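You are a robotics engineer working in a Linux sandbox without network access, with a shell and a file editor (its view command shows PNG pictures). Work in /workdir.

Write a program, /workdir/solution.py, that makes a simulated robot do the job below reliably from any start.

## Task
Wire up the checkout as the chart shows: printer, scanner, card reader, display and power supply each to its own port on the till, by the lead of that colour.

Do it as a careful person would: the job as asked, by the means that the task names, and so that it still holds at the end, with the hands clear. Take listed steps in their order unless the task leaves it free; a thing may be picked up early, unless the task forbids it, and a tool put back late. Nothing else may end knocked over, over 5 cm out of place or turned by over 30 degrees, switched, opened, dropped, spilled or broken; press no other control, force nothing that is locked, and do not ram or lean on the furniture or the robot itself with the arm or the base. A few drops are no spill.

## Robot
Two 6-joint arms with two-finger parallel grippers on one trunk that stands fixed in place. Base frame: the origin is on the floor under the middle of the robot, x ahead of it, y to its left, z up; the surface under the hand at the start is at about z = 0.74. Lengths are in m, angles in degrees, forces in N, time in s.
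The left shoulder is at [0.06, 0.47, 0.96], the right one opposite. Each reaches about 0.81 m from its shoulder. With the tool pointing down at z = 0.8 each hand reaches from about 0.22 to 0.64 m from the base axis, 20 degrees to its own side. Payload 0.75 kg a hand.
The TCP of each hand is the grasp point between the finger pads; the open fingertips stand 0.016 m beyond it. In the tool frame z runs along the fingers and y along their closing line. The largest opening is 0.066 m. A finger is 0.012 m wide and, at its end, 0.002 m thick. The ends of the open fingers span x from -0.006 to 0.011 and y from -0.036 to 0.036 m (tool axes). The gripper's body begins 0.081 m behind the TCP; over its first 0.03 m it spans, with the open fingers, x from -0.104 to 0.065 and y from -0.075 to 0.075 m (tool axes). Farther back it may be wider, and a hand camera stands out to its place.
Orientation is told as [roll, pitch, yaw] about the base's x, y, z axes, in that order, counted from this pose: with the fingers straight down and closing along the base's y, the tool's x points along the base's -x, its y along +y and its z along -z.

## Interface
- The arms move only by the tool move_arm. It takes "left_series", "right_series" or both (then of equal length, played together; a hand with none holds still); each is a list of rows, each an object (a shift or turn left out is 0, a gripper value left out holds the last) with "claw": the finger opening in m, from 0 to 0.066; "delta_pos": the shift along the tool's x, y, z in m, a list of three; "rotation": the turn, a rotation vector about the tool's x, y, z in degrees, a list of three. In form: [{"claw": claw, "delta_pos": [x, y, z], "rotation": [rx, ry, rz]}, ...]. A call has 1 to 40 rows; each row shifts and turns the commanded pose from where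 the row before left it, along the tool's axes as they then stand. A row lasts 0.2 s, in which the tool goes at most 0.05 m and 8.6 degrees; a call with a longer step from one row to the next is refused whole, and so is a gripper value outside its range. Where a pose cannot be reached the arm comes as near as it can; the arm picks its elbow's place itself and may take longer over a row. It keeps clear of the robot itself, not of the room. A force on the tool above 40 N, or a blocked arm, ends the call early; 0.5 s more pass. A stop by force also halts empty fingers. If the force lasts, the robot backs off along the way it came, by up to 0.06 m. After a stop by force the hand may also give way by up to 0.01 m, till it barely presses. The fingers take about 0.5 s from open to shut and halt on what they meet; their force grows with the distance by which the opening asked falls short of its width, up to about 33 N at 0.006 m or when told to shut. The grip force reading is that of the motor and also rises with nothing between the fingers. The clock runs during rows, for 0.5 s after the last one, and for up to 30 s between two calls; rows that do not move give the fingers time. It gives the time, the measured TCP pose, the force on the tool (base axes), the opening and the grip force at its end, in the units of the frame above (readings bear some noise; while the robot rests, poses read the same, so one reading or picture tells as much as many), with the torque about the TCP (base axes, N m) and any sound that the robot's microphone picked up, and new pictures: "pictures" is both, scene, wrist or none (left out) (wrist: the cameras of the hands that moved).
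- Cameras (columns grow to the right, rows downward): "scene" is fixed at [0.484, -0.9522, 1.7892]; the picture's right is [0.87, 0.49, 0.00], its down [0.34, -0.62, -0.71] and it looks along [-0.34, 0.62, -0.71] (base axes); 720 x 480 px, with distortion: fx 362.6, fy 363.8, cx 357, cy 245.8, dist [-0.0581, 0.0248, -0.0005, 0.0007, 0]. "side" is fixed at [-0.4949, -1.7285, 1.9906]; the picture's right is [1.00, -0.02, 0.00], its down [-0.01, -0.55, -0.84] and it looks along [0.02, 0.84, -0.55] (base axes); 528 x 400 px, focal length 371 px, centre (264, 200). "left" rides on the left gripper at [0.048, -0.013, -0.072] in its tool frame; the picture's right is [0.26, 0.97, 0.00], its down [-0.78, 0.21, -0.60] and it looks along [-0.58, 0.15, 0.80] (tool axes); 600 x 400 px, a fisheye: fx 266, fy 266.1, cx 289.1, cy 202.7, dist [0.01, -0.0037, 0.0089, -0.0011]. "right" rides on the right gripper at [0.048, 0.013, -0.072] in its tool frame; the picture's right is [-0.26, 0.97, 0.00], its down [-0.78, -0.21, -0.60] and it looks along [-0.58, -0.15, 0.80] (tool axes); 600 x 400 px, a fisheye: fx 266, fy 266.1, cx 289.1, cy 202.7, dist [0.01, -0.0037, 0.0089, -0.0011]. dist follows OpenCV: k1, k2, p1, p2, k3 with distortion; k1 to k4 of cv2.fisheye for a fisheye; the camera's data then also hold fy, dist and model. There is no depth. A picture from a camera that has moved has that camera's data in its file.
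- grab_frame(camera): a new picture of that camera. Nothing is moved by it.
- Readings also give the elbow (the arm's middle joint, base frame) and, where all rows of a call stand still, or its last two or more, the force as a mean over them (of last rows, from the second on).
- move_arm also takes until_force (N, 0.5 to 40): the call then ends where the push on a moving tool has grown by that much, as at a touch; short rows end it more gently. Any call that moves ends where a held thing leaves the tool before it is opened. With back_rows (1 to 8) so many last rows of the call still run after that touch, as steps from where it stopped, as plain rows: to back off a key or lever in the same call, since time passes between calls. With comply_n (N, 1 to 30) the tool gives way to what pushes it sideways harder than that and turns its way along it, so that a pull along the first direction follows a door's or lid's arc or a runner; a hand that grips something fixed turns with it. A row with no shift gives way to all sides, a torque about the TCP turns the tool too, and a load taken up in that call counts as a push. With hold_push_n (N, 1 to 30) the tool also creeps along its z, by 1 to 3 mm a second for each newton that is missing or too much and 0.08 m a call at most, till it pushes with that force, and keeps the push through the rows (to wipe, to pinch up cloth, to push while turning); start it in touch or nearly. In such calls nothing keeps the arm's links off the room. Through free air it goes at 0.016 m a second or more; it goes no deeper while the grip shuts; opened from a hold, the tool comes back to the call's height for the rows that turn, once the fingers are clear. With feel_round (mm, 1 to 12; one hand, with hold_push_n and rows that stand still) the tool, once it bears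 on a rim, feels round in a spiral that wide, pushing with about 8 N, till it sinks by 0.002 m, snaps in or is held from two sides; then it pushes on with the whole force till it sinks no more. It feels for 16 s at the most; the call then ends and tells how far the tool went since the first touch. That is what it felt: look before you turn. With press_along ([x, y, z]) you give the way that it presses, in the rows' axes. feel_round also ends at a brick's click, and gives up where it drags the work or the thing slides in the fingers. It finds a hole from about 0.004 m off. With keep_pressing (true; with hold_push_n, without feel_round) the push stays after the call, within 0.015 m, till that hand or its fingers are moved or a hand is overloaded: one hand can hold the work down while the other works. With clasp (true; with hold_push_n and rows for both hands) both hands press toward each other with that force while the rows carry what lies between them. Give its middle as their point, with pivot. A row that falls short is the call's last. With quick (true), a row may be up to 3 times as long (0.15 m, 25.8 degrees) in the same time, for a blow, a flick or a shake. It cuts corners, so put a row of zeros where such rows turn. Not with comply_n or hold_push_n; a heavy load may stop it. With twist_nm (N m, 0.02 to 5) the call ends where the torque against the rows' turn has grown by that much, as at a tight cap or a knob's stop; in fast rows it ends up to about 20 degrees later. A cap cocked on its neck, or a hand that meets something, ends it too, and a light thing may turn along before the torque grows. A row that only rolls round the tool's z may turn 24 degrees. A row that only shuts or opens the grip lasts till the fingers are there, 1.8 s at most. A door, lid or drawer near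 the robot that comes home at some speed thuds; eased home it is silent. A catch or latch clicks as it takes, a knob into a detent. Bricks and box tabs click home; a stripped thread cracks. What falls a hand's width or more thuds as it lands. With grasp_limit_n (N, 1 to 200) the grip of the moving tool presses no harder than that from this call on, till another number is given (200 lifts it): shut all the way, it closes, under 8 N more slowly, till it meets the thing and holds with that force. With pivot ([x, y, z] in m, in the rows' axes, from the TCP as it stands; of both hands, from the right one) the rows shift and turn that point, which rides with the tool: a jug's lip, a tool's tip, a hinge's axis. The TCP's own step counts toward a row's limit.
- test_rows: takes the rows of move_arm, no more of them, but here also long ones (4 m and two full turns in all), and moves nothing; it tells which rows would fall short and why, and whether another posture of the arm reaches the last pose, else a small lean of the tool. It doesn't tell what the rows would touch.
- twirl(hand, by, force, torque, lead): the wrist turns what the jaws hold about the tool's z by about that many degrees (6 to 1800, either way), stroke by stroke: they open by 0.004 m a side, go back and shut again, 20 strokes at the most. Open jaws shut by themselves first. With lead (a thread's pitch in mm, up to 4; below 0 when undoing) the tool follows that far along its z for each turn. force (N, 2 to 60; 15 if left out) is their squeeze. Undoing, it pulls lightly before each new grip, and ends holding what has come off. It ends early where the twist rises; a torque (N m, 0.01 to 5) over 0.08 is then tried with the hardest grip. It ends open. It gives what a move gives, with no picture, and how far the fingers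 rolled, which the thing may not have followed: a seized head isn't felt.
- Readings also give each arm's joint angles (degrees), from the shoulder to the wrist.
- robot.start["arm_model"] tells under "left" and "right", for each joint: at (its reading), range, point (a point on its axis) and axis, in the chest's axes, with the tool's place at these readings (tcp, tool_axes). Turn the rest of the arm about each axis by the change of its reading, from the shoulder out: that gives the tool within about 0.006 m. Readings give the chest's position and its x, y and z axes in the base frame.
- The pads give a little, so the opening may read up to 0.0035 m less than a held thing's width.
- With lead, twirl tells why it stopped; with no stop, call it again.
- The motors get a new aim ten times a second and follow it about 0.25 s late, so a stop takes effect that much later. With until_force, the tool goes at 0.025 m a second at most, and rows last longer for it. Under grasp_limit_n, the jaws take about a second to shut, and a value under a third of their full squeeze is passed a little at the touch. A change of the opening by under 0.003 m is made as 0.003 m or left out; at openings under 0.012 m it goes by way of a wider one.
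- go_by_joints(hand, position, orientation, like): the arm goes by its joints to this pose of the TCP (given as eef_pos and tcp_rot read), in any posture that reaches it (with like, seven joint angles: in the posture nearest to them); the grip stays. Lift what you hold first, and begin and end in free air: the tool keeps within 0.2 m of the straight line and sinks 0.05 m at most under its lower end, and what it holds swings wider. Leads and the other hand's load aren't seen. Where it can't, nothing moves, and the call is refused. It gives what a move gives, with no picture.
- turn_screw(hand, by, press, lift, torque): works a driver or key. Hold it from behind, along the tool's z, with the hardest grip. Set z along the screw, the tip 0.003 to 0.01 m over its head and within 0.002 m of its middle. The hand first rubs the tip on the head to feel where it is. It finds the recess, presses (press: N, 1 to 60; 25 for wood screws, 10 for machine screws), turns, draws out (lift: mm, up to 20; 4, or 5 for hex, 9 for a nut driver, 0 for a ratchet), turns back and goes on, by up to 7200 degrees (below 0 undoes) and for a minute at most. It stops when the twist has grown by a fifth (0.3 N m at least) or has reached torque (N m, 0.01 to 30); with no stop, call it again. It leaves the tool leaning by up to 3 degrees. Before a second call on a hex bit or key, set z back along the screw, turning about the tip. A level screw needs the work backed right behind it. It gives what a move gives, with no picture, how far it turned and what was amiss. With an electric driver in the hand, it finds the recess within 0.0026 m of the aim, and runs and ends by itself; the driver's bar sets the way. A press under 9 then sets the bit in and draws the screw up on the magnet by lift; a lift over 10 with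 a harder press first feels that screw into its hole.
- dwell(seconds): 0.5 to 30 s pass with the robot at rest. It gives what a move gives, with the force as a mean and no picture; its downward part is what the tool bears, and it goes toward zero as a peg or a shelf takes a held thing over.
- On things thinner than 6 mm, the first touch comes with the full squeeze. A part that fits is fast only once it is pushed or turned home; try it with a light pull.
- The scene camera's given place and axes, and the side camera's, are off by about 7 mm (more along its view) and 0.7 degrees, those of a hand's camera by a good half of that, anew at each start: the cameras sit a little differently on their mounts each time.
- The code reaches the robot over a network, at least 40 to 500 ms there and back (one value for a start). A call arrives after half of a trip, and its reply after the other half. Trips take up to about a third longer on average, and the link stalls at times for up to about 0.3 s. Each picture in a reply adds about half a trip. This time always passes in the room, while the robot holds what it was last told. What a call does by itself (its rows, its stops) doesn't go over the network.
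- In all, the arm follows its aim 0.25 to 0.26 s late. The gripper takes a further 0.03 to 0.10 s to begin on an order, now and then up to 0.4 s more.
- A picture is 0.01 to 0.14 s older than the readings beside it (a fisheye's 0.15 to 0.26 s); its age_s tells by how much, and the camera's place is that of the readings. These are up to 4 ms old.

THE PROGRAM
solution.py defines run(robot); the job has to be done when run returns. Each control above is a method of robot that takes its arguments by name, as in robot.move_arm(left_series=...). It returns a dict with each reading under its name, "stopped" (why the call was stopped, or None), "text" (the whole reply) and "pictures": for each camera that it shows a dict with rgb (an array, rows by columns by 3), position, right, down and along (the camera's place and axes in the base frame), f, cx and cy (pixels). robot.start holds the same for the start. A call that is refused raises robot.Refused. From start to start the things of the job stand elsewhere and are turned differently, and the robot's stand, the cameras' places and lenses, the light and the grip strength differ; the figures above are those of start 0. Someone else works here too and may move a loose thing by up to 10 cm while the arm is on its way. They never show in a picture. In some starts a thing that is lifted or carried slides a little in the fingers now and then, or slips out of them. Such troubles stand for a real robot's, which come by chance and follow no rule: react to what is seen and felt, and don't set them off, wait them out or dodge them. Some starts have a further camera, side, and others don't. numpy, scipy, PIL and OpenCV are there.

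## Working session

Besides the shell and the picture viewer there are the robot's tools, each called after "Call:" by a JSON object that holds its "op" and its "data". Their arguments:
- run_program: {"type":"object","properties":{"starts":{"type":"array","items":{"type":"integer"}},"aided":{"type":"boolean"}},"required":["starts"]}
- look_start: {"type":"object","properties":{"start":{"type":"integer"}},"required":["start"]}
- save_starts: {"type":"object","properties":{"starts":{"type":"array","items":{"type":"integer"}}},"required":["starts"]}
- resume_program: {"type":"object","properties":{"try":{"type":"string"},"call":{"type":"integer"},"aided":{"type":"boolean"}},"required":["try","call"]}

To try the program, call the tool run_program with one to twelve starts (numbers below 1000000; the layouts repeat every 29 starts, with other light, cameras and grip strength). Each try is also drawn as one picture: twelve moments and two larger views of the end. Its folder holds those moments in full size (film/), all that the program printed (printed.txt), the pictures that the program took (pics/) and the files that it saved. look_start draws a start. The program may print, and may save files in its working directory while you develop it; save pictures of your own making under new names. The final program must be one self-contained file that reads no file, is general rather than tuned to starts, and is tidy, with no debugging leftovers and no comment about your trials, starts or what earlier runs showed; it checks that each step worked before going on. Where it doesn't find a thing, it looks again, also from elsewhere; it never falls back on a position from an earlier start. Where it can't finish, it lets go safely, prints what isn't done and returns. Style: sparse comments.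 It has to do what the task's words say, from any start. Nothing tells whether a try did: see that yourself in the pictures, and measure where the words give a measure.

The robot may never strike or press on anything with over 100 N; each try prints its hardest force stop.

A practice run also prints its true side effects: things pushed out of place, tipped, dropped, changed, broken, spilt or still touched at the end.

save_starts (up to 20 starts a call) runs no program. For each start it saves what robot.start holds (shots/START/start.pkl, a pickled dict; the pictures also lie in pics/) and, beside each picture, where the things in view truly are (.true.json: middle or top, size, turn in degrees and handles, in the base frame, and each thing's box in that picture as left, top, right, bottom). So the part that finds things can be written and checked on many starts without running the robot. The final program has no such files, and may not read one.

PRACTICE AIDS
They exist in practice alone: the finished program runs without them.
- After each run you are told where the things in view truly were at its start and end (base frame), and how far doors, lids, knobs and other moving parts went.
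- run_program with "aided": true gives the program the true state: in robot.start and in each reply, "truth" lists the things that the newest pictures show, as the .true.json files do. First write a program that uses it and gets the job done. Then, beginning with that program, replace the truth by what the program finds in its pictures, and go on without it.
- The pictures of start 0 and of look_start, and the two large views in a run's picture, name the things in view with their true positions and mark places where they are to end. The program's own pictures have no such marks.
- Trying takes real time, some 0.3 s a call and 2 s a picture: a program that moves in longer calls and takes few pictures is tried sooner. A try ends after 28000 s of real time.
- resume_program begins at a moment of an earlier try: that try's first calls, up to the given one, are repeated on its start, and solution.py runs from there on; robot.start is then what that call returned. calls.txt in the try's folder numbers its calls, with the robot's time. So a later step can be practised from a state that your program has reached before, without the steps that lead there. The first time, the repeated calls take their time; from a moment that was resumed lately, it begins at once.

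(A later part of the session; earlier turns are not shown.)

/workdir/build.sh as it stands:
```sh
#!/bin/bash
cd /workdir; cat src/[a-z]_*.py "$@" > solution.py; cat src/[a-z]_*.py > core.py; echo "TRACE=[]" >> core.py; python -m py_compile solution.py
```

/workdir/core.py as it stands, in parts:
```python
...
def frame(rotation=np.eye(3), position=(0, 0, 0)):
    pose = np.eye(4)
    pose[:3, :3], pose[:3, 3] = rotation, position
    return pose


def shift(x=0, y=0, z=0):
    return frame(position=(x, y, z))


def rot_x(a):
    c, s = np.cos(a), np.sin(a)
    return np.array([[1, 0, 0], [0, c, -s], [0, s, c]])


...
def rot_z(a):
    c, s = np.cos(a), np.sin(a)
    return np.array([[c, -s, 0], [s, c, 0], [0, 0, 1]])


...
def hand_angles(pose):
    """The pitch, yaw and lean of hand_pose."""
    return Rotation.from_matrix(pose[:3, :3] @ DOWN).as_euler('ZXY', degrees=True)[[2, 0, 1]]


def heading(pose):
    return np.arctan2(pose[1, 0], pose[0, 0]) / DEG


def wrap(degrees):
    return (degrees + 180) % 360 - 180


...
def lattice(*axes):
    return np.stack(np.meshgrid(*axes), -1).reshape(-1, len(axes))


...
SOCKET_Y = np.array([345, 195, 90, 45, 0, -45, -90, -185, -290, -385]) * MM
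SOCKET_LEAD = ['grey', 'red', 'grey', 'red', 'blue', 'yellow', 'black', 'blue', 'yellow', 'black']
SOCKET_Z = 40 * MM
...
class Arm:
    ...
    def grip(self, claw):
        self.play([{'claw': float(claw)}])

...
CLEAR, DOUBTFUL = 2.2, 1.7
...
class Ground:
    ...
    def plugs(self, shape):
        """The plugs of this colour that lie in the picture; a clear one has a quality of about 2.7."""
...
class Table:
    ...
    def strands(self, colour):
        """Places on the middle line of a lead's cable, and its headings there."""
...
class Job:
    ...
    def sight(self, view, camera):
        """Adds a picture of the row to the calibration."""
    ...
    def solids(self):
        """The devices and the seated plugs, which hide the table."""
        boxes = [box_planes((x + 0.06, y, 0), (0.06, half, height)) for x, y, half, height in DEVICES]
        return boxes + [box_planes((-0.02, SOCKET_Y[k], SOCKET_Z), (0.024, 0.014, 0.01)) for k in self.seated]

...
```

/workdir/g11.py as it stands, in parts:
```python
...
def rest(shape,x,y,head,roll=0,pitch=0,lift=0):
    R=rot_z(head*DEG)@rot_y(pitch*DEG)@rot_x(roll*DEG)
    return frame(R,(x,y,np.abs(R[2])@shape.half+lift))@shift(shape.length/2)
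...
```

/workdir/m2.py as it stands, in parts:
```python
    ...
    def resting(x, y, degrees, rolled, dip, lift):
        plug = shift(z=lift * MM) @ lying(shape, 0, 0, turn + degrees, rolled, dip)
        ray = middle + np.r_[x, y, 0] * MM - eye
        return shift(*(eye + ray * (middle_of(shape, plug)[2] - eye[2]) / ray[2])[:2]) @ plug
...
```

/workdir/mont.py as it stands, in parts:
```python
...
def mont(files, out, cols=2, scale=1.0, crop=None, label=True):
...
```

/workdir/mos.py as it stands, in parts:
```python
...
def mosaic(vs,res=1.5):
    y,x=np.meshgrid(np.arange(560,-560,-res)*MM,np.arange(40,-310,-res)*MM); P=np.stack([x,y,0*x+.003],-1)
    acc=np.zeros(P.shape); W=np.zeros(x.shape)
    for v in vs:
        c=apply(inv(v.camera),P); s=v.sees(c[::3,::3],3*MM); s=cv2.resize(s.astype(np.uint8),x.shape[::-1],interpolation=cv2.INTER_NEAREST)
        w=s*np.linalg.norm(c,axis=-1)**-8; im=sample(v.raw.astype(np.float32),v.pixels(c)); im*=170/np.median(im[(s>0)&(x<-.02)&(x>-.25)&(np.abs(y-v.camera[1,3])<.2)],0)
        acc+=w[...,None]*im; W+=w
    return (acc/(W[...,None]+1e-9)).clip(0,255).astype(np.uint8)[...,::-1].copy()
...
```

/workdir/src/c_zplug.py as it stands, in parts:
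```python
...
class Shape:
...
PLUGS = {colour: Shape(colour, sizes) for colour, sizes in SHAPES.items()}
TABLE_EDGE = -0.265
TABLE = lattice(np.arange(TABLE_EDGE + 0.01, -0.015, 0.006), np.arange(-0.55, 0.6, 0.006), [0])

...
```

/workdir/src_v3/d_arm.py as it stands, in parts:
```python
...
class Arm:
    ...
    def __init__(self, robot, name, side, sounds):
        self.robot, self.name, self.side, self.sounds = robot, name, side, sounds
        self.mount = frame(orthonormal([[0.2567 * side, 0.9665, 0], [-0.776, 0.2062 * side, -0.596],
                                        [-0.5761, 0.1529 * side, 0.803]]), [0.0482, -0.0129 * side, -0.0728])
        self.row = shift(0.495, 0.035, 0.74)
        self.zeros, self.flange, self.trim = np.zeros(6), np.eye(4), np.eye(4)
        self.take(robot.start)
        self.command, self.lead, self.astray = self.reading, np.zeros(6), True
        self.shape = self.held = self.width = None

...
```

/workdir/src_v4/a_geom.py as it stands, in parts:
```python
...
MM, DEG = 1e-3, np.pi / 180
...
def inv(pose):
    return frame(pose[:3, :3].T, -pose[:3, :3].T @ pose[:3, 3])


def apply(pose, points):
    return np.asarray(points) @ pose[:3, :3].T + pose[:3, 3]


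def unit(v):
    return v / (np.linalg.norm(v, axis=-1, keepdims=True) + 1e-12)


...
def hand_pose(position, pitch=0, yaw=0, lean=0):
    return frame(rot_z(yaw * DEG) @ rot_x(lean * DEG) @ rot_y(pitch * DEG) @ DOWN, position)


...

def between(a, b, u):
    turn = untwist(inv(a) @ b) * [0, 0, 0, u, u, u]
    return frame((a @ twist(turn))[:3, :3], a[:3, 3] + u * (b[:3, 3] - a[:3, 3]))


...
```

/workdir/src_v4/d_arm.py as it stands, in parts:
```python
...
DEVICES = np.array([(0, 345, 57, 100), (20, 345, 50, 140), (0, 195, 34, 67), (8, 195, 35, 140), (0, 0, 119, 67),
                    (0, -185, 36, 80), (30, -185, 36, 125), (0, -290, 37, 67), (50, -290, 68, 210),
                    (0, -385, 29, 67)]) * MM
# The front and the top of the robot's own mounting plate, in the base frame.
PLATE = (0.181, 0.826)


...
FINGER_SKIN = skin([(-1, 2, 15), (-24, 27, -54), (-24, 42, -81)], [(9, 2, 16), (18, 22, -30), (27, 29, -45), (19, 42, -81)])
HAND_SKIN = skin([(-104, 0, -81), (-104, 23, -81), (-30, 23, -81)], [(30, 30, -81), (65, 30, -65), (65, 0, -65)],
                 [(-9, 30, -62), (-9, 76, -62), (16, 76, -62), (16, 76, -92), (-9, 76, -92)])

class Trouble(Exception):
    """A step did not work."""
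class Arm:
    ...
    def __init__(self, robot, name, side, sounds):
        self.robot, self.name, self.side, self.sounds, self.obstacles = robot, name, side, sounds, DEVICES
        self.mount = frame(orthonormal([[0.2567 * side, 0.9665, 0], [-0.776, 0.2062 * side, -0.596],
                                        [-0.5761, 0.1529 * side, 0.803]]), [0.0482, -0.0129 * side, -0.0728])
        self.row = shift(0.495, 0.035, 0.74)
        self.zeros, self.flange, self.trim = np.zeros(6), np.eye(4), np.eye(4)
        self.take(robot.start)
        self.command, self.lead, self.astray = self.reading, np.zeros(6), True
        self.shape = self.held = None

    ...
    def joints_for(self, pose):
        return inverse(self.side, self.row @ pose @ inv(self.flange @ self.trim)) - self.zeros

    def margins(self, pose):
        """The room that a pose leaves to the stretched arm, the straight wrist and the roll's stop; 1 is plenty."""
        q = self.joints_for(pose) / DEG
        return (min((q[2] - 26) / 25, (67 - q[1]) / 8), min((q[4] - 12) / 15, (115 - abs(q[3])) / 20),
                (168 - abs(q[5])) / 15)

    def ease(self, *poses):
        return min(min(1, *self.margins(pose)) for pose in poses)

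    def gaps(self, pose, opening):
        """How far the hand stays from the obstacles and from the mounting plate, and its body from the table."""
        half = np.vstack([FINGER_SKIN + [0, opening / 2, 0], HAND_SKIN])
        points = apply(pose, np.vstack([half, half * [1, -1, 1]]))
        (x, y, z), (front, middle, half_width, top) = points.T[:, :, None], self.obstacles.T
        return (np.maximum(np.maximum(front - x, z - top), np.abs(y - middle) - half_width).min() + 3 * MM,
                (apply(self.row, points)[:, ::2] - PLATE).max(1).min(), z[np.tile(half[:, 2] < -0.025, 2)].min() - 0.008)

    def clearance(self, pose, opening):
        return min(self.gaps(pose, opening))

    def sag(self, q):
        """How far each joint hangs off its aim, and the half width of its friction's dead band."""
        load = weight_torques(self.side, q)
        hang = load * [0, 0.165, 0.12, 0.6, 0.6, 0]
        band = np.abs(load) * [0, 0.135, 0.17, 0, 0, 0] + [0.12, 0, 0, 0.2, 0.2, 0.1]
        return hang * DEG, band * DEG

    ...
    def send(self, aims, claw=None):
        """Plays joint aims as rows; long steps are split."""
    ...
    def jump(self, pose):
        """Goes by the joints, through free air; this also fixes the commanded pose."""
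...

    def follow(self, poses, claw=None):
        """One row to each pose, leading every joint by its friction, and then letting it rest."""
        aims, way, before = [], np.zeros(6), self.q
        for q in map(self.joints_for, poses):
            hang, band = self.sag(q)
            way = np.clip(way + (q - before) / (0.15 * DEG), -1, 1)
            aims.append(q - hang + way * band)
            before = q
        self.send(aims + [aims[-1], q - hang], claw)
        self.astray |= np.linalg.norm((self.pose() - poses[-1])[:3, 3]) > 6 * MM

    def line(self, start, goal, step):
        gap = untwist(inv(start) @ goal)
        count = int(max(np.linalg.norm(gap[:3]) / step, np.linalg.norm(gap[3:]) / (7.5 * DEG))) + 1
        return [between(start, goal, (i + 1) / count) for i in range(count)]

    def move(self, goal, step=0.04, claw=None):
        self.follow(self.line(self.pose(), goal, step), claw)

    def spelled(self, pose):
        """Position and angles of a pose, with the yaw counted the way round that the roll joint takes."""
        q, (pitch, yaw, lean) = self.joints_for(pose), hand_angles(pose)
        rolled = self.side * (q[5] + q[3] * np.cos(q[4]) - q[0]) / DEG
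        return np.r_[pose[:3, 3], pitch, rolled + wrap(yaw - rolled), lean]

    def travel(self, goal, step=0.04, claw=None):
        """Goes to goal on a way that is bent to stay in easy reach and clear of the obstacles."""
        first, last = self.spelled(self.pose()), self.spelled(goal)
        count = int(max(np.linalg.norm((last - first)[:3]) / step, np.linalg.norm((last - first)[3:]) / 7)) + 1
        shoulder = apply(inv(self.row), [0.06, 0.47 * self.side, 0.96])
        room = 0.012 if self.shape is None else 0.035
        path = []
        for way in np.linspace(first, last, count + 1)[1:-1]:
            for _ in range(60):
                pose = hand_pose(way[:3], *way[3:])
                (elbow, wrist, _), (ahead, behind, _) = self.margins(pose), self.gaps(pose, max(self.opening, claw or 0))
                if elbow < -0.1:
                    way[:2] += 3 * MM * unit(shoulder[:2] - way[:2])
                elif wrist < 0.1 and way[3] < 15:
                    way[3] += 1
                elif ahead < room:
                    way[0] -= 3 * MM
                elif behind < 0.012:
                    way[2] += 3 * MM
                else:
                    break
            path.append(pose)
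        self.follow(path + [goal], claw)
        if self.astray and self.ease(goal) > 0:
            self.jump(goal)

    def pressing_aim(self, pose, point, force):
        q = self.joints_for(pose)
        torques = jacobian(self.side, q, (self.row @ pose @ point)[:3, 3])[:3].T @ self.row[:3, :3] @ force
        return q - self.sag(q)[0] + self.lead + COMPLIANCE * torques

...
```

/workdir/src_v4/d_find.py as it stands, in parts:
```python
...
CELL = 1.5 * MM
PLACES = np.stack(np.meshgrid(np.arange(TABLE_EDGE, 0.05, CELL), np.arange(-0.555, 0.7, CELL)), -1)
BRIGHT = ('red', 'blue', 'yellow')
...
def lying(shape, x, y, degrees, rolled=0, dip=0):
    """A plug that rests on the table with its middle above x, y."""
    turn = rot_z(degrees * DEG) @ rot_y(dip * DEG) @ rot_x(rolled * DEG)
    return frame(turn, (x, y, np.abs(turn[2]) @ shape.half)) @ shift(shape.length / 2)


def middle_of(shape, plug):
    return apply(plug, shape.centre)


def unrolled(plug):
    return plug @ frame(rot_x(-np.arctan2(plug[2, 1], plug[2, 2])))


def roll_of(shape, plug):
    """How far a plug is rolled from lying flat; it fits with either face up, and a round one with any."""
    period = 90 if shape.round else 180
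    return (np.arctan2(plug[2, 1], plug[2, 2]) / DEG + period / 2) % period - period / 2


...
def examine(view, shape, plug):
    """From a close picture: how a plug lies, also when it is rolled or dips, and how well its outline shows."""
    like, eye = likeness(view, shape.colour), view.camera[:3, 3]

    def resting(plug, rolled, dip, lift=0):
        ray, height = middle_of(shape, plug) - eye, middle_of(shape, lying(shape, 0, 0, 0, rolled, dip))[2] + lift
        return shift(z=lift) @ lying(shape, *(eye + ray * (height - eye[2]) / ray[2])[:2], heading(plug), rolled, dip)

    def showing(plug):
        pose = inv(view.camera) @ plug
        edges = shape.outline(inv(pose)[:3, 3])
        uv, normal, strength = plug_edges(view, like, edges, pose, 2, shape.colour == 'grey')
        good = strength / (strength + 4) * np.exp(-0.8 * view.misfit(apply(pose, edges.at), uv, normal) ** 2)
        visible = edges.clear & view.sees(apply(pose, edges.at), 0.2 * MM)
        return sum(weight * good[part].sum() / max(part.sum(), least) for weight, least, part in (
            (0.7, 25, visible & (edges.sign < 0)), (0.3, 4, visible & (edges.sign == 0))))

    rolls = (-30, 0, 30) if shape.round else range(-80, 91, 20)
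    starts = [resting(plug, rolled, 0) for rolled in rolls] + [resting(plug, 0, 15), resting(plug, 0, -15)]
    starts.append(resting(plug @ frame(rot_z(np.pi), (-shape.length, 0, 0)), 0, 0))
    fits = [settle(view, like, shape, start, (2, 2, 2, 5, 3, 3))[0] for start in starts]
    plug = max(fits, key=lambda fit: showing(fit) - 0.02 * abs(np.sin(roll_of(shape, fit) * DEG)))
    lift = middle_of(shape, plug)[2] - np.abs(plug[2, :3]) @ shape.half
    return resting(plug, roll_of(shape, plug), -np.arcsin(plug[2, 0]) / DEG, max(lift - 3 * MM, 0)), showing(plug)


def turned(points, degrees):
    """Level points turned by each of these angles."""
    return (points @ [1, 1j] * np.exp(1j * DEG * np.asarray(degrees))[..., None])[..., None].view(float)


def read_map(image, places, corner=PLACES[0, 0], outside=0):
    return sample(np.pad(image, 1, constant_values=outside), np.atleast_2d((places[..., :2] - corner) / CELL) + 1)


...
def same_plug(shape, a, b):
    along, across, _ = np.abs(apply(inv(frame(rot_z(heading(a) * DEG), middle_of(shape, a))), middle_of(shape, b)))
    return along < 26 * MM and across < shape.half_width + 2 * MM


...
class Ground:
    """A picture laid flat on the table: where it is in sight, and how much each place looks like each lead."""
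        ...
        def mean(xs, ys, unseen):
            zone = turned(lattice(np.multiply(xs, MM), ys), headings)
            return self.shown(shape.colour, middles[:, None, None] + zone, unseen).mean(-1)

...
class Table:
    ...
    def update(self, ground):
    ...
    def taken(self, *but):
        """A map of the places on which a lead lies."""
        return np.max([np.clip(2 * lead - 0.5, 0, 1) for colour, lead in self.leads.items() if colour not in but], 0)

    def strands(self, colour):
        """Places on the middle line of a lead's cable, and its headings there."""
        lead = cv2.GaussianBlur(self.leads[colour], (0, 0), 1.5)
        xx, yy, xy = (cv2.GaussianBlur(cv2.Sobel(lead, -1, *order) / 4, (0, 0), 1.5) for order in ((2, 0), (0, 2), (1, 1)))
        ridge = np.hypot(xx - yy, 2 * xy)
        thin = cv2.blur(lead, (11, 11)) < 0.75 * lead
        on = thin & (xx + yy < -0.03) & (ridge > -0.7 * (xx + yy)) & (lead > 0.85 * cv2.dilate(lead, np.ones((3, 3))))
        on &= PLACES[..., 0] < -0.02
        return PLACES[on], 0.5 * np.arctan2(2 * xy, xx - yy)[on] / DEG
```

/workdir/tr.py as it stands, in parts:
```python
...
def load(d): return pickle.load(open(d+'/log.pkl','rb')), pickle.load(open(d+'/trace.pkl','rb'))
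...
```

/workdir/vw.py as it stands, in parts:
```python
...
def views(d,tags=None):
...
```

View /workdir/v/a.png

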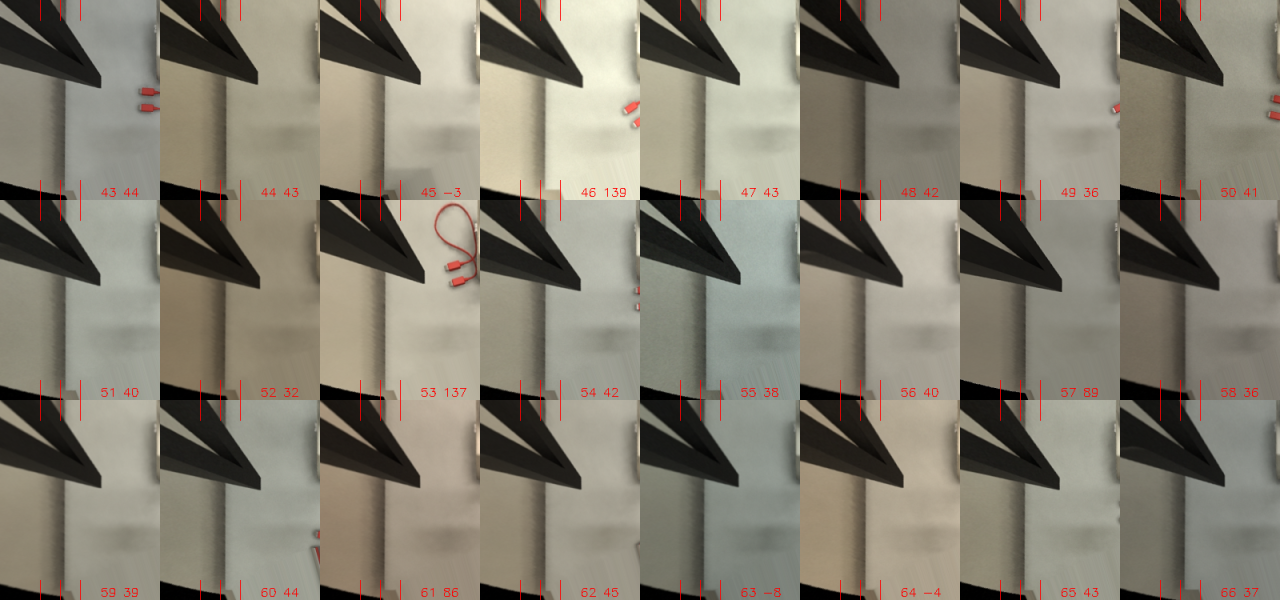

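```bash
cd /workdir
python - <<'E'
import re
def sub(f,a,b,n=1):
    s=open(f).read(); assert s.count(a)>=1,(f,a); open(f,'w').write(s.replace(a,b) if n==0 else s.replace(a,b,n))
f='src/d_arm.py'
sub(f,"(50, -290, 68, 210)","(48, -290, 71, 210)")
sub(f,"""PLATE = (0.181, 0.826)
""","""PLATE = (0.181, 0.826)
""")
sub(f,"""[(-9, 30, -62), (-9, 76, -62), (16, 76, -62), (16, 76, -92), (-9, 76, -92)])""",
"""[(-9, 30, -62), (-9, 76, -62), (16, 76, -62), (16, 76, -92), (-9, 76, -92)], [(-35, 25, -200), (35, 25, -200)])""")
s=open(f).read()
a=s.index("    def gaps(self"); b=s.index("    def clearance(")
s=s[:a]+'''    def gaps(self, pose, opening):
        """How far the hand stays from the obstacles, the mounting plate and the wall, and its body from the table."""
        half = np.vstack([FINGER_SKIN + [0, opening / 2, 0], HAND_SKIN])
        points, slim = apply(pose, np.vstack([half, half * [1, -1, 1]])), np.tile(half[:, 2] > -0.05, 2)
        (x, y, z), (front, middle, half_width, top) = points.T[:, :, None], self.obstacles.T
        apart = np.maximum(np.maximum(front - x, z - top), np.abs(y - middle) - half_width).min(1) + 3 * MM * slim
        return (apart.min(), (apply(self.row, points)[:, ::2] - PLATE).max(1).min(), WALL - 0.015 - y.max(),
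                z[np.tile(half[:, 2] < -0.025, 2)].min() - 0.008)

'''+s[b:]
a=s.index("    def follow(self"); b=s.index("    def line(")
s=s[:a]+'''    def follow(self, poses, claw=None):
        """One row to each pose, leading every joint by its friction, and then letting it rest.

        Once a lead can catch on a seated one, it is carried in short stages and taken back if the hand stays behind.
        """
        aims, way, before, sent = [], np.zeros(6), self.q, 0
        start = checked = self.pose()
        for pose in poses:
            q = self.joints_for(pose)
            hang, band = self.sag(q)
            way = np.clip(way + (q - before) / (0.15 * DEG), -1, 1)
            aims.append(q - hang + way * band)
            before, last = q, len(aims) == len(poses)
            if last or self.wary and self.shape and distance(checked, pose) > 0.035:
                self.send(aims[sent:] + [aims[-1], q - hang] * last, None if sent else claw)
                sent, checked = len(aims), pose
                if self.wary and self.shape and distance(self.pose(), pose) > 0.025 and self.ease(pose) > 0:
                    self.send([*aims[::-1], self.joints_for(start)])
                    self.astray = True
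                    raise Trouble('the lead is caught')
        self.astray |= distance(self.pose(), poses[-1]) > 6 * MM

'''+s[b:]
a=s.index("    def travel(self"); b=s.index("    def pressing_aim(")
s=s[:a]+'''    def eased(self, way, opening=0.02):
        """The pose for this position and these angles, moved into easy reach and clear of the obstacles."""
        shoulder, way = apply(inv(self.row), [0.06, 0.47 * self.side, 0.96]), np.array(way)
        for _ in range(60):
            pose = hand_pose(way[:3], *way[3:])
            (elbow, wrist, _), (ahead, behind, aside, _) = self.margins(pose), self.gaps(pose, opening)
            if elbow < -0.1:
                way[:2] += 3 * MM * unit(shoulder[:2] - way[:2])
            elif wrist < 0.1 and way[3] < 15:
                way[3] += 1
            elif ahead < (0.035 if self.shape else 0.012):
                way[0] -= 3 * MM
            elif behind < 0.012:
                way[2] += 3 * MM
            elif aside < 0:
                way[1] -= 3 * MM
            else:
                break
        return pose

    def travel(self, goal, step=0.04, claw=None):
        first, last = self.spelled(self.pose()), self.spelled(goal)
        count = int(max(np.linalg.norm((last - first)[:3]) / step, np.linalg.norm((last - first)[3:]) / 7)) + 1
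        ways = np.linspace(first, last, count + 1)[1:-1]
        self.follow([self.eased(way, max(self.opening, claw or 0)) for way in ways] + [goal], claw)
        if self.astray and self.ease(goal) > 0:
            self.jump(goal)

'''+s[b:]
s=s.replace("""        self.robot, self.name, self.side, self.sounds, self.obstacles = robot, name, side, sounds, DEVICES
""","""        self.robot, self.name, self.side, self.sounds = robot, name, side, sounds
        self.obstacles, self.wary = DEVICES, False
""")
open(f,'w').write(s)
sub('src/a_geom.py',"def between(","def distance(a, b):\n    return np.linalg.norm((a - b)[:3, 3])\n\n\ndef between(")
sub('src/c_zplug.py',"TABLE_EDGE = -0.265\n","TABLE_EDGE, WALL = -0.265, 0.637\n")
f='src/d_find.py'
sub(f,"np.arange(-0.555, 0.7, CELL)","np.arange(-0.555, WALL - 0.01, CELL)")
sub(f,"""    lift = middle_of(shape, plug)[2] - np.abs(plug[2, :3]) @ shape.half
    return resting(plug, roll_of(shape, plug), -np.arcsin(plug[2, 0]) / DEG, max(lift - 3 * MM, 0)), showing(plug)""",
"""    lift, dip = middle_of(shape, plug)[2] - np.abs(plug[2, :3]) @ shape.half, -np.arcsin(plug[2, 0]) / DEG
    return resting(plug, roll_of(shape, plug), dip - np.clip(dip / 2, -6, 6), max(lift - 5 * MM, 0)), showing(plug)""")
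E
./build.sh; cat g3.py; cat > m4.py <<'E'
from mos import *
class R: pass
def scene(d):
    L,T=load(d); cal=[t for t in T if t[0]=='cal'][0]; r=R(); r.start=L[0][2]; job=Job(r)
    for a,c in zip(job.arms,cal[2]): a.row=cal[1]; a.zeros,a.flange,a.mount=c
    vs=[v for v,_ in zip(views(d,['down']),range(7))]
    for v in vs: job.table.update(Ground(v,job.solids()))
    for a in job.arms: a.robot=None
    return job,mosaic(vs)
if __name__=='__main__':
    S={d[-2:]:scene(d) for d in sorted(glob.glob('runs/014*')+glob.glob('runs/016*'))}
    pickle.dump(S,open('scenes.pkl','wb'))
E
time python m4.py
```

```text
from vw import *
import time
class R: pass
def P(p): return None if p is None else f'({p[0,3]*1000:.0f},{p[1,3]*1000:.0f},{heading(p):.0f})'
def job_at(d,part=slice(0,7)):
    L,T=load(d); r=R(); r.start=L[0][2]; job=Job(r); cal=[t for t in T if t[0]=='cal'][0]
    for a,c in zip(job.arms,cal[2]): a.row=cal[1]; a.zeros,a.flange,a.mount=c
    for v in list(views(d,['down']))[part]:
        job.note_seated(set(v.seated)); job.table.update(Ground(v,job.solids()))
    job.look_down=lambda *a:None
    return job
if __name__=='__main__':
  for d in sys.argv[1:]:
    job=job_at(d); print(d[-2:],job.arms[0].row[:2,3].round(2))
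    for k,n in ((0,1),(1,1),(3,-1),(4,1),(7,-1),(5,-1),(8,1),(6,1),(9,-1)):
            job.colour=SOCKET_LEAD[k]; t=time.time()
            try: pl,p=job.choose(k,n); h=p.hold; print(f' {k} {p.shape.colour[:3]} {p.merit:.1f} {h.arm.name[0]}{h.pitch},{h.lean:.0f},{h.turn},{h.along*1000:.0f} {P(p.pose)}',('->'+P(p.drop@held_pose(p.shape,p.pose,p.hold))) if p.drop is not None else '',f'{time.time()-t:.0f}s',end=' |')
            except Trouble as e: print(k,e,round(time.time()-t,1))
    print()
real	2m40.561s
user	2m42.342s
sys	0m3.107s
```

```bash
cd /workdir; cat > m5.py <<'E'
from m4 import *
S=pickle.load(open('scenes.pkl','rb')); ims=[]
def px(p): return (int((.56-p[1])/.0015),int((.04-p[0])/.0015))
for n,(job,im) in S.items():
    im=im.copy(); P,H=job.table.strands('grey')
    for p in P: cv2.circle(im,px(p),0,(255,0,255),-1)
    for q,p in job.table.plugs['grey']: cv2.circle(im,px(p[:2,3]),4,(0,200,0) if q>CLEAR else (0,0,255),1)
    im=im[15:225,330:740].copy(); cv2.putText(im,f"{n} {np.sum(P[:,1]>.06)}",(5,20),0,.6,(0,0,255),1); ims.append(im)
mont(ims,'v/a.png',4,.85)
E
python m5.py
```

```text
(no output)
```

View /workdir/v/a.png

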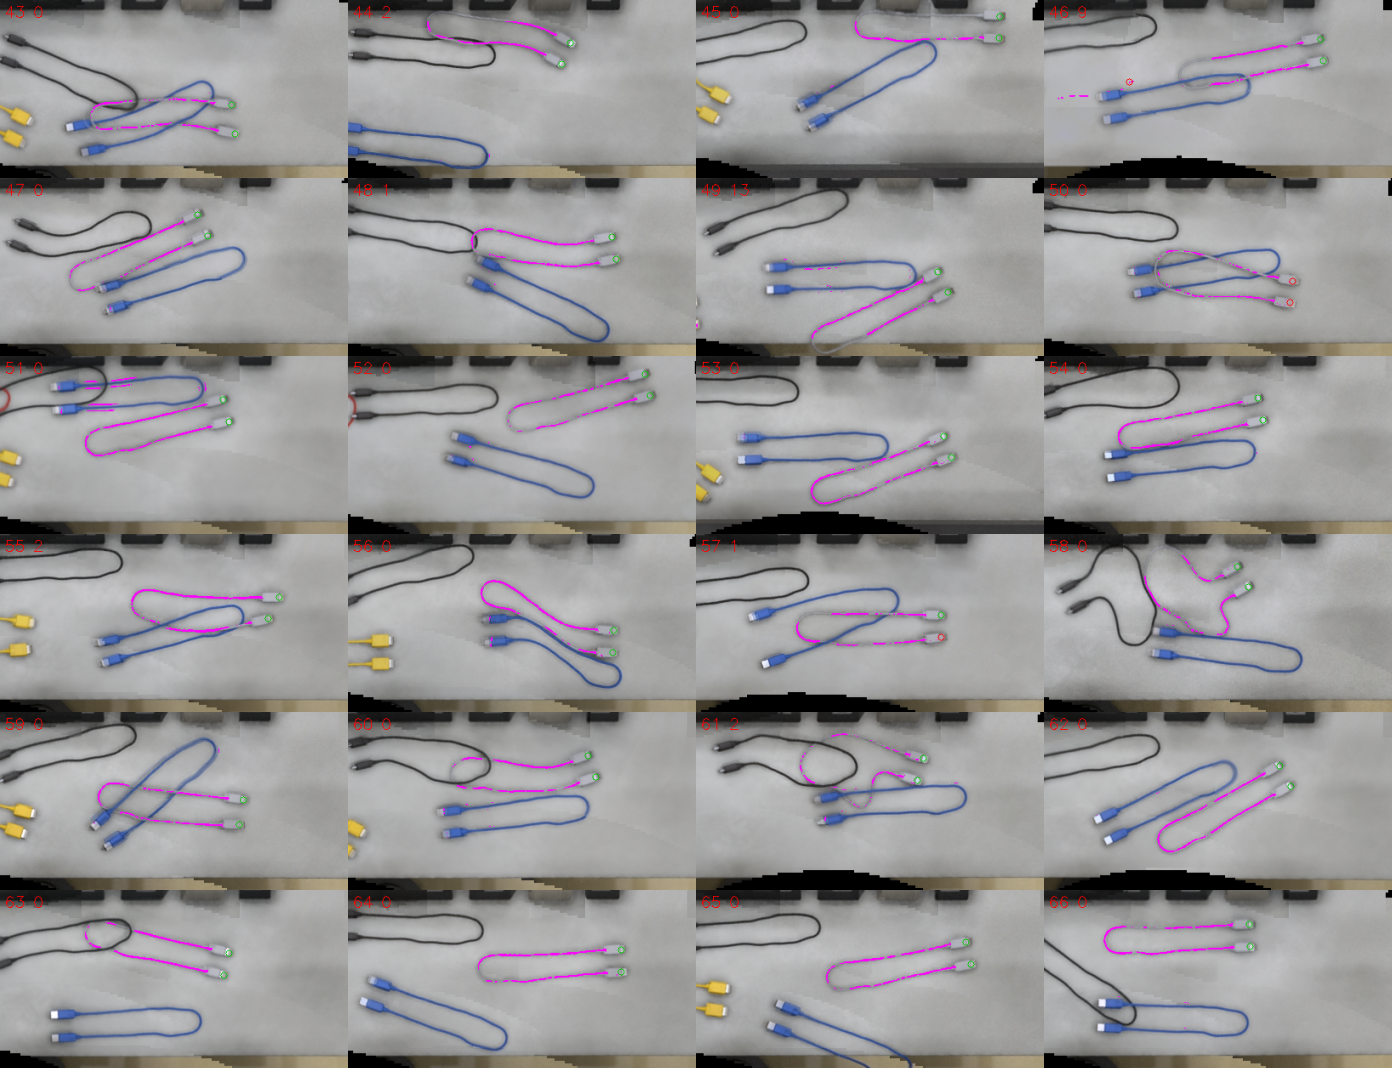

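```bash
cd /workdir; cat > src/e_plan.py <<'E'


# ---- Plans ----

FINGERTIP, TIP_HALF_WIDTH = np.array([4.2, 0, 15.3]) * MM, 4.8 * MM
CABLE = Shape('cable', (0, 2.2, 2.2, 2.2, 0, 0, 0, 0, 0, 0))
FREE_END, LEG, DANGLE = 0.09, 0.24, 0.36
# A hold: the hand's pitch against the plug, its lean about it, its turn (0 or 180) and its place along it.
Hold = namedtuple('Hold', 'arm pitch lean turn along', defaults=(0, 0, 0))
# A plan without a route ends in the socket. A route is the hand's way to where it lays the thing down.
Plan = namedtuple('Plan', 'merit shape pose hold route')
NO_PLAN = Plan(-np.inf, None, None, None, None)


def best(plans):
    return max(plans, key=lambda plan: plan.merit, default=NO_PLAN)


def seat(socket):
    """A seated plug's pose. The last one is round, and is rolled to keep the hand away from the display."""
    return frame(rot_x(8 * DEG * (socket == 9)), (0, SOCKET_Y[socket], SOCKET_Z))


def skew(shape, pose, hold):
    return roll_of(shape, pose) - hold.lean


def breadth(shape, degrees):
    """How wide a thing is between the pads when it is skewed by this much."""
    return 2 * shape.half[1:] @ np.abs([np.cos(degrees * DEG), np.sin(degrees * DEG)]) if shape.length else 2 * shape.radius


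def squared(pose, hold):
    """The thing's pose once the pads have turned it square to them."""
    return unrolled(pose) @ frame(rot_x(hold.lean * DEG))


def grasp_pose(shape, pose, hold, height=0):
    """The hand's pose with its fingertips beside a lying thing, as deep as the table lets them; or that much above it."""
    square = squared(pose, hold)
    hand = square @ hand_pose((hold.along - shape.length / 2, 0, 0), hold.pitch, hold.turn) @ shift(*-FINGERTIP)
    wide = breadth(shape, skew(shape, pose, hold)) / 2 + 5 * MM
    corners = apply(hand, FINGERTIP + lattice([-TIP_HALF_WIDTH, TIP_HALF_WIDTH], [-wide, wide], [0]))
    floor = max(1.5 - abs(hold.lean) / 30, 0.5) * MM if shape.length else -1 * MM
    deepest = TIP_HALF_WIDTH * abs(np.sin(hold.pitch * DEG)) - shape.half_height + floor
    return shift(*square[:3, 2] * (max((floor - corners[:, 2].min()) / square[2, 2], deepest) + height)) @ hand


def held_pose(shape, pose, hold):
    return inv(grasp_pose(shape, pose, hold)) @ squared(pose, hold)


def ease_of_grasp(shape, pose, hold):
    grasp = grasp_pose(shape, pose, hold)
    poses = grasp, shift(*0.06 * squared(pose, hold)[:3, 2]) @ grasp
    ease, opening = hold.arm.ease(*poses), breadth(shape, skew(shape, pose, hold)) + 12 * MM
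    return min(ease, *(hold.arm.clearance(at, opening) / (8 * MM) for at in poses)) if ease > 0 else ease


def ease_of_insertion(arm, held, socket):
    home = seat(socket) @ inv(held)
    ease = arm.ease(home, shift(-0.04) @ home)
    return min(ease, arm.clearance(home, 0.02) / (6 * MM)) if ease > 0 else ease


def merit(shape, pose, hold, ease):
    if ease <= 0:
        return -np.inf
    awry = min(abs(skew(shape, pose, hold)), 20) / 40 + abs(hold.lean) / 150
    slant = abs(hold.pitch) / 120 if shape is CABLE else abs(hold.pitch + 25) / 80
    return np.sqrt(ease) - awry - slant - hold.turn / 900 - 25 * abs(hold.along)


def bearing(vector):
    return np.arctan2(vector[1], vector[0]) / DEG


class Planner:
    """Finds ways to bring a plug to one socket, given where the lead's other end is. Boldness gives chance a say."""

    def __init__(self, arms, table, socket, other_end, random, boldness):
        self.arms, self.table, self.other_end, self.random, self.boldness = arms, table, other_end, random, boldness
        self.shape = shape = PLUGS[SOCKET_LEAD[socket]]
        self.taken, self.foreign = table.taken(), table.taken(shape.colour)
        holds = [Hold(arm, pitch, along=along * MM) for arm in arms for pitch in range(-40, -9, 5) for along in (0, -5, 5)]
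        eases = [ease_of_insertion(hold.arm, held_pose(shape, lying(shape, 0, 0, 0), hold), socket) for hold in holds]
        self.takers = [(hold, ease) for hold, ease in zip(holds, eases) if ease > 0]

    def chance(self):
        return self.random.random() * self.boldness

    def crowding(self, shape, pose, along):
        """How much of the fingers' room to the left and right of a thing is taken by cables and plugs."""
        level = frame(rot_z(heading(pose) * DEG), middle_of(shape, pose))
        wide = breadth(shape, roll_of(shape, pose)) / 2

        def zone(*gaps):
            aside = wide + np.array(gaps) * MM
            return apply(level, [lattice(along + np.arange(-6, 7, 1.5) * MM, side * aside, [0]) for side in (1, -1)])

        plugs = [(np.abs(apply(inv(other), zone(2, 5)) - body.centre)[..., :2] < body.half[:2]).all(2).any(1)
                 for colour, body in PLUGS.items() for quality, other in self.table.plugs[colour]
                 if quality > CLEAR and not (body is shape and same_plug(shape, pose, other))]
        return (read_map(self.foreign, zone(1, 2.5, 4, 5.5, 7)).mean(1) + read_map(self.taken, zone(5, 7)).mean(1) / 3
                + np.any(plugs, 0))

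    def covered(self, plug):
        """Whether another lead runs across the front of a plug."""
        front = apply(unrolled(plug), [lattice([x], np.arange(-4, 5, 2), [0]) * MM for x in range(-10, 16, 2)])
        return read_map(self.foreign, front).mean(1).max() > 0.6

    def holds(self, shape, pose, pairs):
        """Plans to take a thing in each of these holds, which come with a bound on their ease; the best come first."""
        crowds = {along: self.crowding(shape, pose, along).mean() for along in {hold.along for hold, _ in pairs}}
        plans = [Plan(merit(shape, pose, hold, min(ease, ease_of_grasp(shape, pose, hold))) - 3 * crowds[hold.along]
                      + self.chance() / 2, shape, pose, hold, None) for hold, ease in pairs]
        return sorted((plan for plan in plans if plan.merit > -np.inf), key=lambda plan: -plan.merit)

    def direct(self, plug):
        """A hold in which the plug can go straight into the socket."""
        rolled = roll_of(self.shape, plug)
        give = 18 if self.shape.half_width < 1.3 * self.shape.half_height else 11
        leans = {np.clip(rolled * (abs(rolled) > 5), -38, 38) + step for step in (0, -give / 2, give / 2, 1 - give, give - 1)}
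        return best(self.holds(self.shape, plug, [(hold._replace(lean=lean), ease) for hold, ease in self.takers for lean in leans
                                                  if abs(lean) <= 38 and abs(lean - rolled) <= give + 2]))

    def handiness(self, plug):
        """How well a plug at this spot could be taken to the socket, even if it springs round a little."""
        turns = [plug @ frame(rot_z(degrees * DEG)) for degrees in (0, -25, 25)]
        eases = [max([min(ease, ease_of_grasp(self.shape, pose, hold)) for hold, ease in self.takers
                      if not hold.along and hold.pitch % 10], default=0) for pose in turns]
        return np.sqrt(np.clip(eases, 0, 1)).mean() if eases[0] > 0 else -np.inf

    def spots(self, shape, pose):
        """Places to lay a thing on, each with its cost and the pose that the plug will have; the cheapest come first.

        A plug that its lead has rolled over goes to the far side of the other end, where the lead lies slack.
        """
        ahead, here = FREE_END * (shape is CABLE), middle_of(shape, pose)[:2]
        footprint = lattice(np.arange(-30, 28, 3), np.arange(-18, 19, 3)) * MM
        twisted = abs(roll_of(shape, pose)) > 30 and not shape.round
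        spots = []
        for *place, degrees in lattice(np.arange(-0.2, -0.05, 0.02), np.arange(-0.45, 0.49, 0.03), np.arange(-90, 91, 30)):
            plug = lying(self.shape, *(place + turned(np.array([ahead, 0]), degrees)[0]), degrees)
            way = np.linalg.norm(place - here)
            cost = 4 * abs(plug[0, 3] + 0.11) + abs(wrap(degrees - heading(pose))) / 600 + way + self.chance()
            if self.other_end is not None:
                chord = place - self.other_end
                span = np.linalg.norm(chord)
                if span > min(max(np.linalg.norm(here - self.other_end), 0.15) if ahead else 1, 0.38):
                    continue
                if twisted:
                    same_side = chord[1] * (here - self.other_end)[1] > 0
                    cost += 5 * abs(span - 0.15) + abs(degrees - np.sign(chord[1]) * 20) / 90 + 0.5 * same_side - way
            if ahead or twisted:
                cost += 8 * max(FREE_END - way, 0)
            cost += 4 * read_map(self.taken, middle_of(self.shape, plug)[:2] + turned(footprint, degrees)).mean()
            spots.append((cost, (*place, degrees), plug))
        return sorted(spots, key=lambda entry: entry[0])

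    def cable_holds(self, pose, pitches=(0, -12, 12)):
        return self.holds(CABLE, pose, [(Hold(*choice), 1) for choice in product(self.arms, pitches, (0, -10, 10), (0, 180))])

    def relay(self, shape, pose):
        """A hold, and a bare spot to lay the thing on from which the plug can be taken to the socket."""
        rolled, plan = roll_of(shape, pose) * (shape is not CABLE), NO_PLAN
        edgewise = round(rolled / 90)
        leans = np.clip(rolled - 90 * edgewise, -20, 20) + np.array([0, -7, 7, -14, 14])
        givers = self.cable_holds(pose)[:16] if shape is CABLE else self.holds(shape, pose, [
            (Hold(*choice), 1) for choice in product(self.arms, (-25, -35, -12, 0, 12), leans, (0, 180), (0, -8 * MM, 8 * MM))])[:16]
        for cost, spot, plug in self.spots(shape, pose) if givers else ():
            if givers[0].merit + 1 - cost < plan.merit:
                break
            taking = self.handiness(plug) - cost
            for giver in givers:
                if taking + giver.merit > plan.merit:
                    hold = giver.hold._replace(lean=-30 * edgewise)
                    laid = lying(shape, *spot, 60 * edgewise)
                    ease = ease_of_grasp(shape, laid, hold)
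                    if ease > 0:
                        drop = shift(z=2 * MM) @ squared(laid, hold) @ inv(held_pose(shape, pose, giver.hold))
                        route = [shift(z=0.06) @ drop, drop] if shape is not CABLE else [
                            shift(z=0.12) @ grasp_pose(shape, pose, giver.hold), shift(*0.06 * laid[:2, 0], 0.12) @ drop, drop]
                        plan = best([plan, giver._replace(merit=taking + giver.merit + np.sqrt(ease) - 1, route=route)])
        return plan

    def for_plug(self, plug):
        plan = self.direct(plug)
        if plan.merit < 0:
            relay = self.relay(self.shape, plug)
            plan = best([plan, relay._replace(merit=relay.merit / 3 - 0.6)])
        return plan

    def grips(self, end, cost_of):
        """Places to take the cable at, headed toward this end, with their costs; the cheapest come first."""
        grips = []
        for place, degrees in zip(*(part[::3] for part in self.table.strands(self.shape.colour))):
            ahead, aside = np.abs(along := turned(end - place, -degrees)[0])
            pose = lying(CABLE, *place, degrees + 180 * (along[0] < 0))
            if place[0] > TABLE_EDGE + 0.008:
                grips.append((cost_of(ahead, aside) + 4 * self.crowding(CABLE, pose, 0).mean() + self.chance(), pose))
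        return sorted(grips, key=lambda grip: grip[0])

    def tug(self, plug):
        """A way to move a plug by its cable. Without a plug in sight, the cable is taken where it gets out of sight."""
        places = self.table.strands(self.shape.colour)[0]
        if len(places) < 10:
            return NO_PLAN
        if plug is not None:
            end = apply(plug, (-0.04, 0, 0))[:2]
        else:
            ends = places[places[:, 0] < TABLE_EDGE + 0.012]
            ends = ends if len(ends) and self.chance() < 0.3 else places
            away = np.linalg.norm(ends - (places.mean(0) if self.other_end is None else self.other_end), axis=1)
            end = ends[np.argmax(away * [1 + self.chance() for _ in away])]
        for _, pose in self.grips(end, lambda ahead, aside: 15 * abs(ahead - 0.035) + 25 * aside)[:60:4]:
            plan = self.relay(CABLE, pose)
            if plan.hold:
                return plan
        return NO_PLAN

    def beds(self, least_y):
        """Where the whole lead could lie: the cost, the place of its bend and its plugs' heading; the cheapest come first."""
        places, headings = lattice(np.arange(-0.235, -0.05, 0.02), np.arange(-0.5, 0.56, 0.02)), np.arange(-135, 136, 15)
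        footprint = lattice(np.arange(0, 0.3, 0.01), np.arange(-0.03, 0.031, 0.005))
        points = places[:, None, None] + turned(footprint, headings)
        x, y = np.moveaxis(points, -1, 0)
        fits = ((x > TABLE_EDGE + 0.005) & (x < 0.045) & ((x < -0.02) | (y > 0.43)) & (y > least_y) & (y < 0.58)).all(2)
        others = np.zeros_like(self.foreign)
        for colour, shape in PLUGS.items():
            for quality, plug in self.table.plugs[colour] * (shape is not self.shape):
                others[np.linalg.norm(PLACES - middle_of(shape, plug)[:2], axis=-1) < 0.03] = quality > CLEAR
        points = points[fits]
        costs = (read_map(self.foreign, points) * (3 + 20 * footprint[:, 0]) + 10 * read_map(others, points)).mean(1)
        costs += 8 * np.maximum(-0.17 - points[:, -1, 0], 0) + self.boldness * self.random.random(len(costs))
        i, j = np.nonzero(fits)
        return [(costs[k], places[i[k]], headings[j[k]]) for k in np.argsort(costs)]

    def haul(self, end, least_y):
        """A way to lift the whole lead by its bend and lay it out in handy reach, given where its plugs are.

        If the arm that gets there cannot reach the bend, the other one draws the bend toward it.
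        """
        grips = self.grips(end, lambda ahead, aside: 12 * abs(np.hypot(ahead, aside) - LEG))[:24:2]
        givers = [giver._replace(merit=giver.merit - cost + grips[0][0])
                  for cost, pose in grips for giver in self.cable_holds(pose, (0, -12, 12, -24, -35))]
        givers.sort(key=lambda giver: -giver.merit)
        takers = [giver for giver in givers if any(giver.hold.arm is hold.arm for hold, _ in self.takers) and giver.merit > -0.6][:30]
        plan = NO_PLAN
        for cost, place, degrees in self.beds(least_y) if takers else ():
            if takers[0].merit + 1 - cost < plan.merit:
                break
            plugs = [lying(self.shape, *(place + turned(np.array([LEG, side]), degrees)[0]), degrees) for side in (-0.02, 0.02)]
            taking = min(map(self.handiness, plugs)) - cost
            for giver in takers:
                if taking + giver.merit > plan.merit:
                    route = self.sweep(giver, place, degrees, degrees - bearing(end - giver.pose[:2, 3]))
                    plan = giver._replace(merit=taking + giver.merit, route=route) if route else plan
        return plan if plan.hold else self.draw(givers, end)

    def sweep(self, giver, place, degrees, turn):
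        """The route on which a lead dangles, and is then laid down plugs first."""
        arm, grasp = giver.hold.arm, grasp_pose(CABLE, giver.pose, giver.hold)
        pitch, yaw, _ = hand_angles(grasp)
        for slant in (pitch / 2, 0, pitch):
            drop = hand_pose((*place, 0.03), slant, yaw + turn)
            start = shift(*turned(np.array([LEG + 0.02, 0]), degrees)[0], DANGLE - 0.06) @ drop
            if arm.ease(drop, start) > 0 and arm.clearance(drop, 0.015) > 0:
                ways = [np.r_[-0.13, pose[1, 3], DANGLE, arm.spelled(pose)[3:]] for pose in (grasp, start)]
                return [*map(arm.eased, ways), start, drop]

    def draw(self, givers, end):
        """A way to draw a lead's bend to a bare place between the arms."""
        places = apply(inv(self.arms[0].row), lattice(np.arange(0.3, 0.42, 0.01), np.arange(-0.06, 0.04, 0.01), [0]))
        patch = lattice(np.arange(-0.05, 0.016, 0.004), np.arange(-0.03, 0.031, 0.004))
        plans = []
        for giver in givers[:8]:
            arm, grasp = giver.hold.arm, grasp_pose(CABLE, giver.pose, giver.hold)
            costs = [5 * read_map(self.foreign, place + turned(patch, bearing(place - end))).mean()
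                     + np.linalg.norm(place - grasp[:2, 3]) + self.chance() for place in places[:, :2]]
            for k in np.argsort(costs):
                drop = shift(*places[k, :2] - giver.pose[:2, 3], 0.005) @ grasp
                route = [shift(z=0.07) @ grasp, shift(z=0.06) @ drop, drop]
                if arm.ease(*route) > 0.1 and arm.clearance(drop, 0.015) > 0:
                    plans.append(giver._replace(merit=giver.merit - costs[k], route=route))
                    break
        return best(plans)
E
python - <<'E'
def sub(f,a,b,n=1):
    s=open(f).read(); assert s.count(a)>=1,(f,a); open(f,'w').write(s.replace(a,b) if n==0 else s.replace(a,b,n))
sub('/workdir/src/d_find.py',"""        on &= PLACES[..., 0] < -0.02
""","""        on &= PLACES[..., 0] < -0.02
        if colour == 'grey':
            on &= cv2.dilate(self.leads['blue'], np.ones((9, 9))) < 0.5
""")
E
./build.sh; cat > m6.py <<'E'
from m4 import *
import time
S=pickle.load(open('scenes.pkl','rb')); ims=[]
def px(p): return (int((.56-p[1])/.0015)+40,int((.04-p[0])/.0015)+20)
for n,(job,im) in list(S.items())[int(sys.argv[1]):int(sys.argv[2])]:
    im=cv2.copyMakeBorder(im,20,0,40,0,cv2.BORDER_CONSTANT); t=time.time()
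    end=np.mean([middle_of(PLUGS['grey'],p.pose)[:2] for p in job.table.plugs['grey'][:2]],0)
    pl=Planner(job.arms,job.table,0,None,job.random,0); p=pl.haul(end,.15); s='none'
    if p.hold:
        h=p.hold; s=f'{h.arm.name[0]}{h.pitch},{h.lean},{h.turn} {p.merit:.1f}'
        g=grasp_pose(CABLE,p.pose,h); cv2.arrowedLine(im,px(p.pose[:3,3]),px(apply(p.pose,(.03,0,0))),(0,0,255),2)
        for a,b in zip([g]+p.route,p.route): cv2.line(im,px(a[:3,3]),px(b[:3,3]),(255,0,255),1)
        if len(p.route)==4: cv2.line(im,px(p.route[2][:3,3]),px(p.route[3][:3,3]),(0,160,0),6)
    im=im[:245,:720].copy(); cv2.putText(im,f"{n} {s} {time.time()-t:.0f}s {job.arms[0].row[:2,3].round(2)}",(5,15),0,.6,(0,255,255),1); ims.append(im)
mont(ims,'v/a.png',3,.65)
E
time python m6.py 0 24
```

```text
real	0m15.239s
user	0m14.907s
sys	0m0.497s
```

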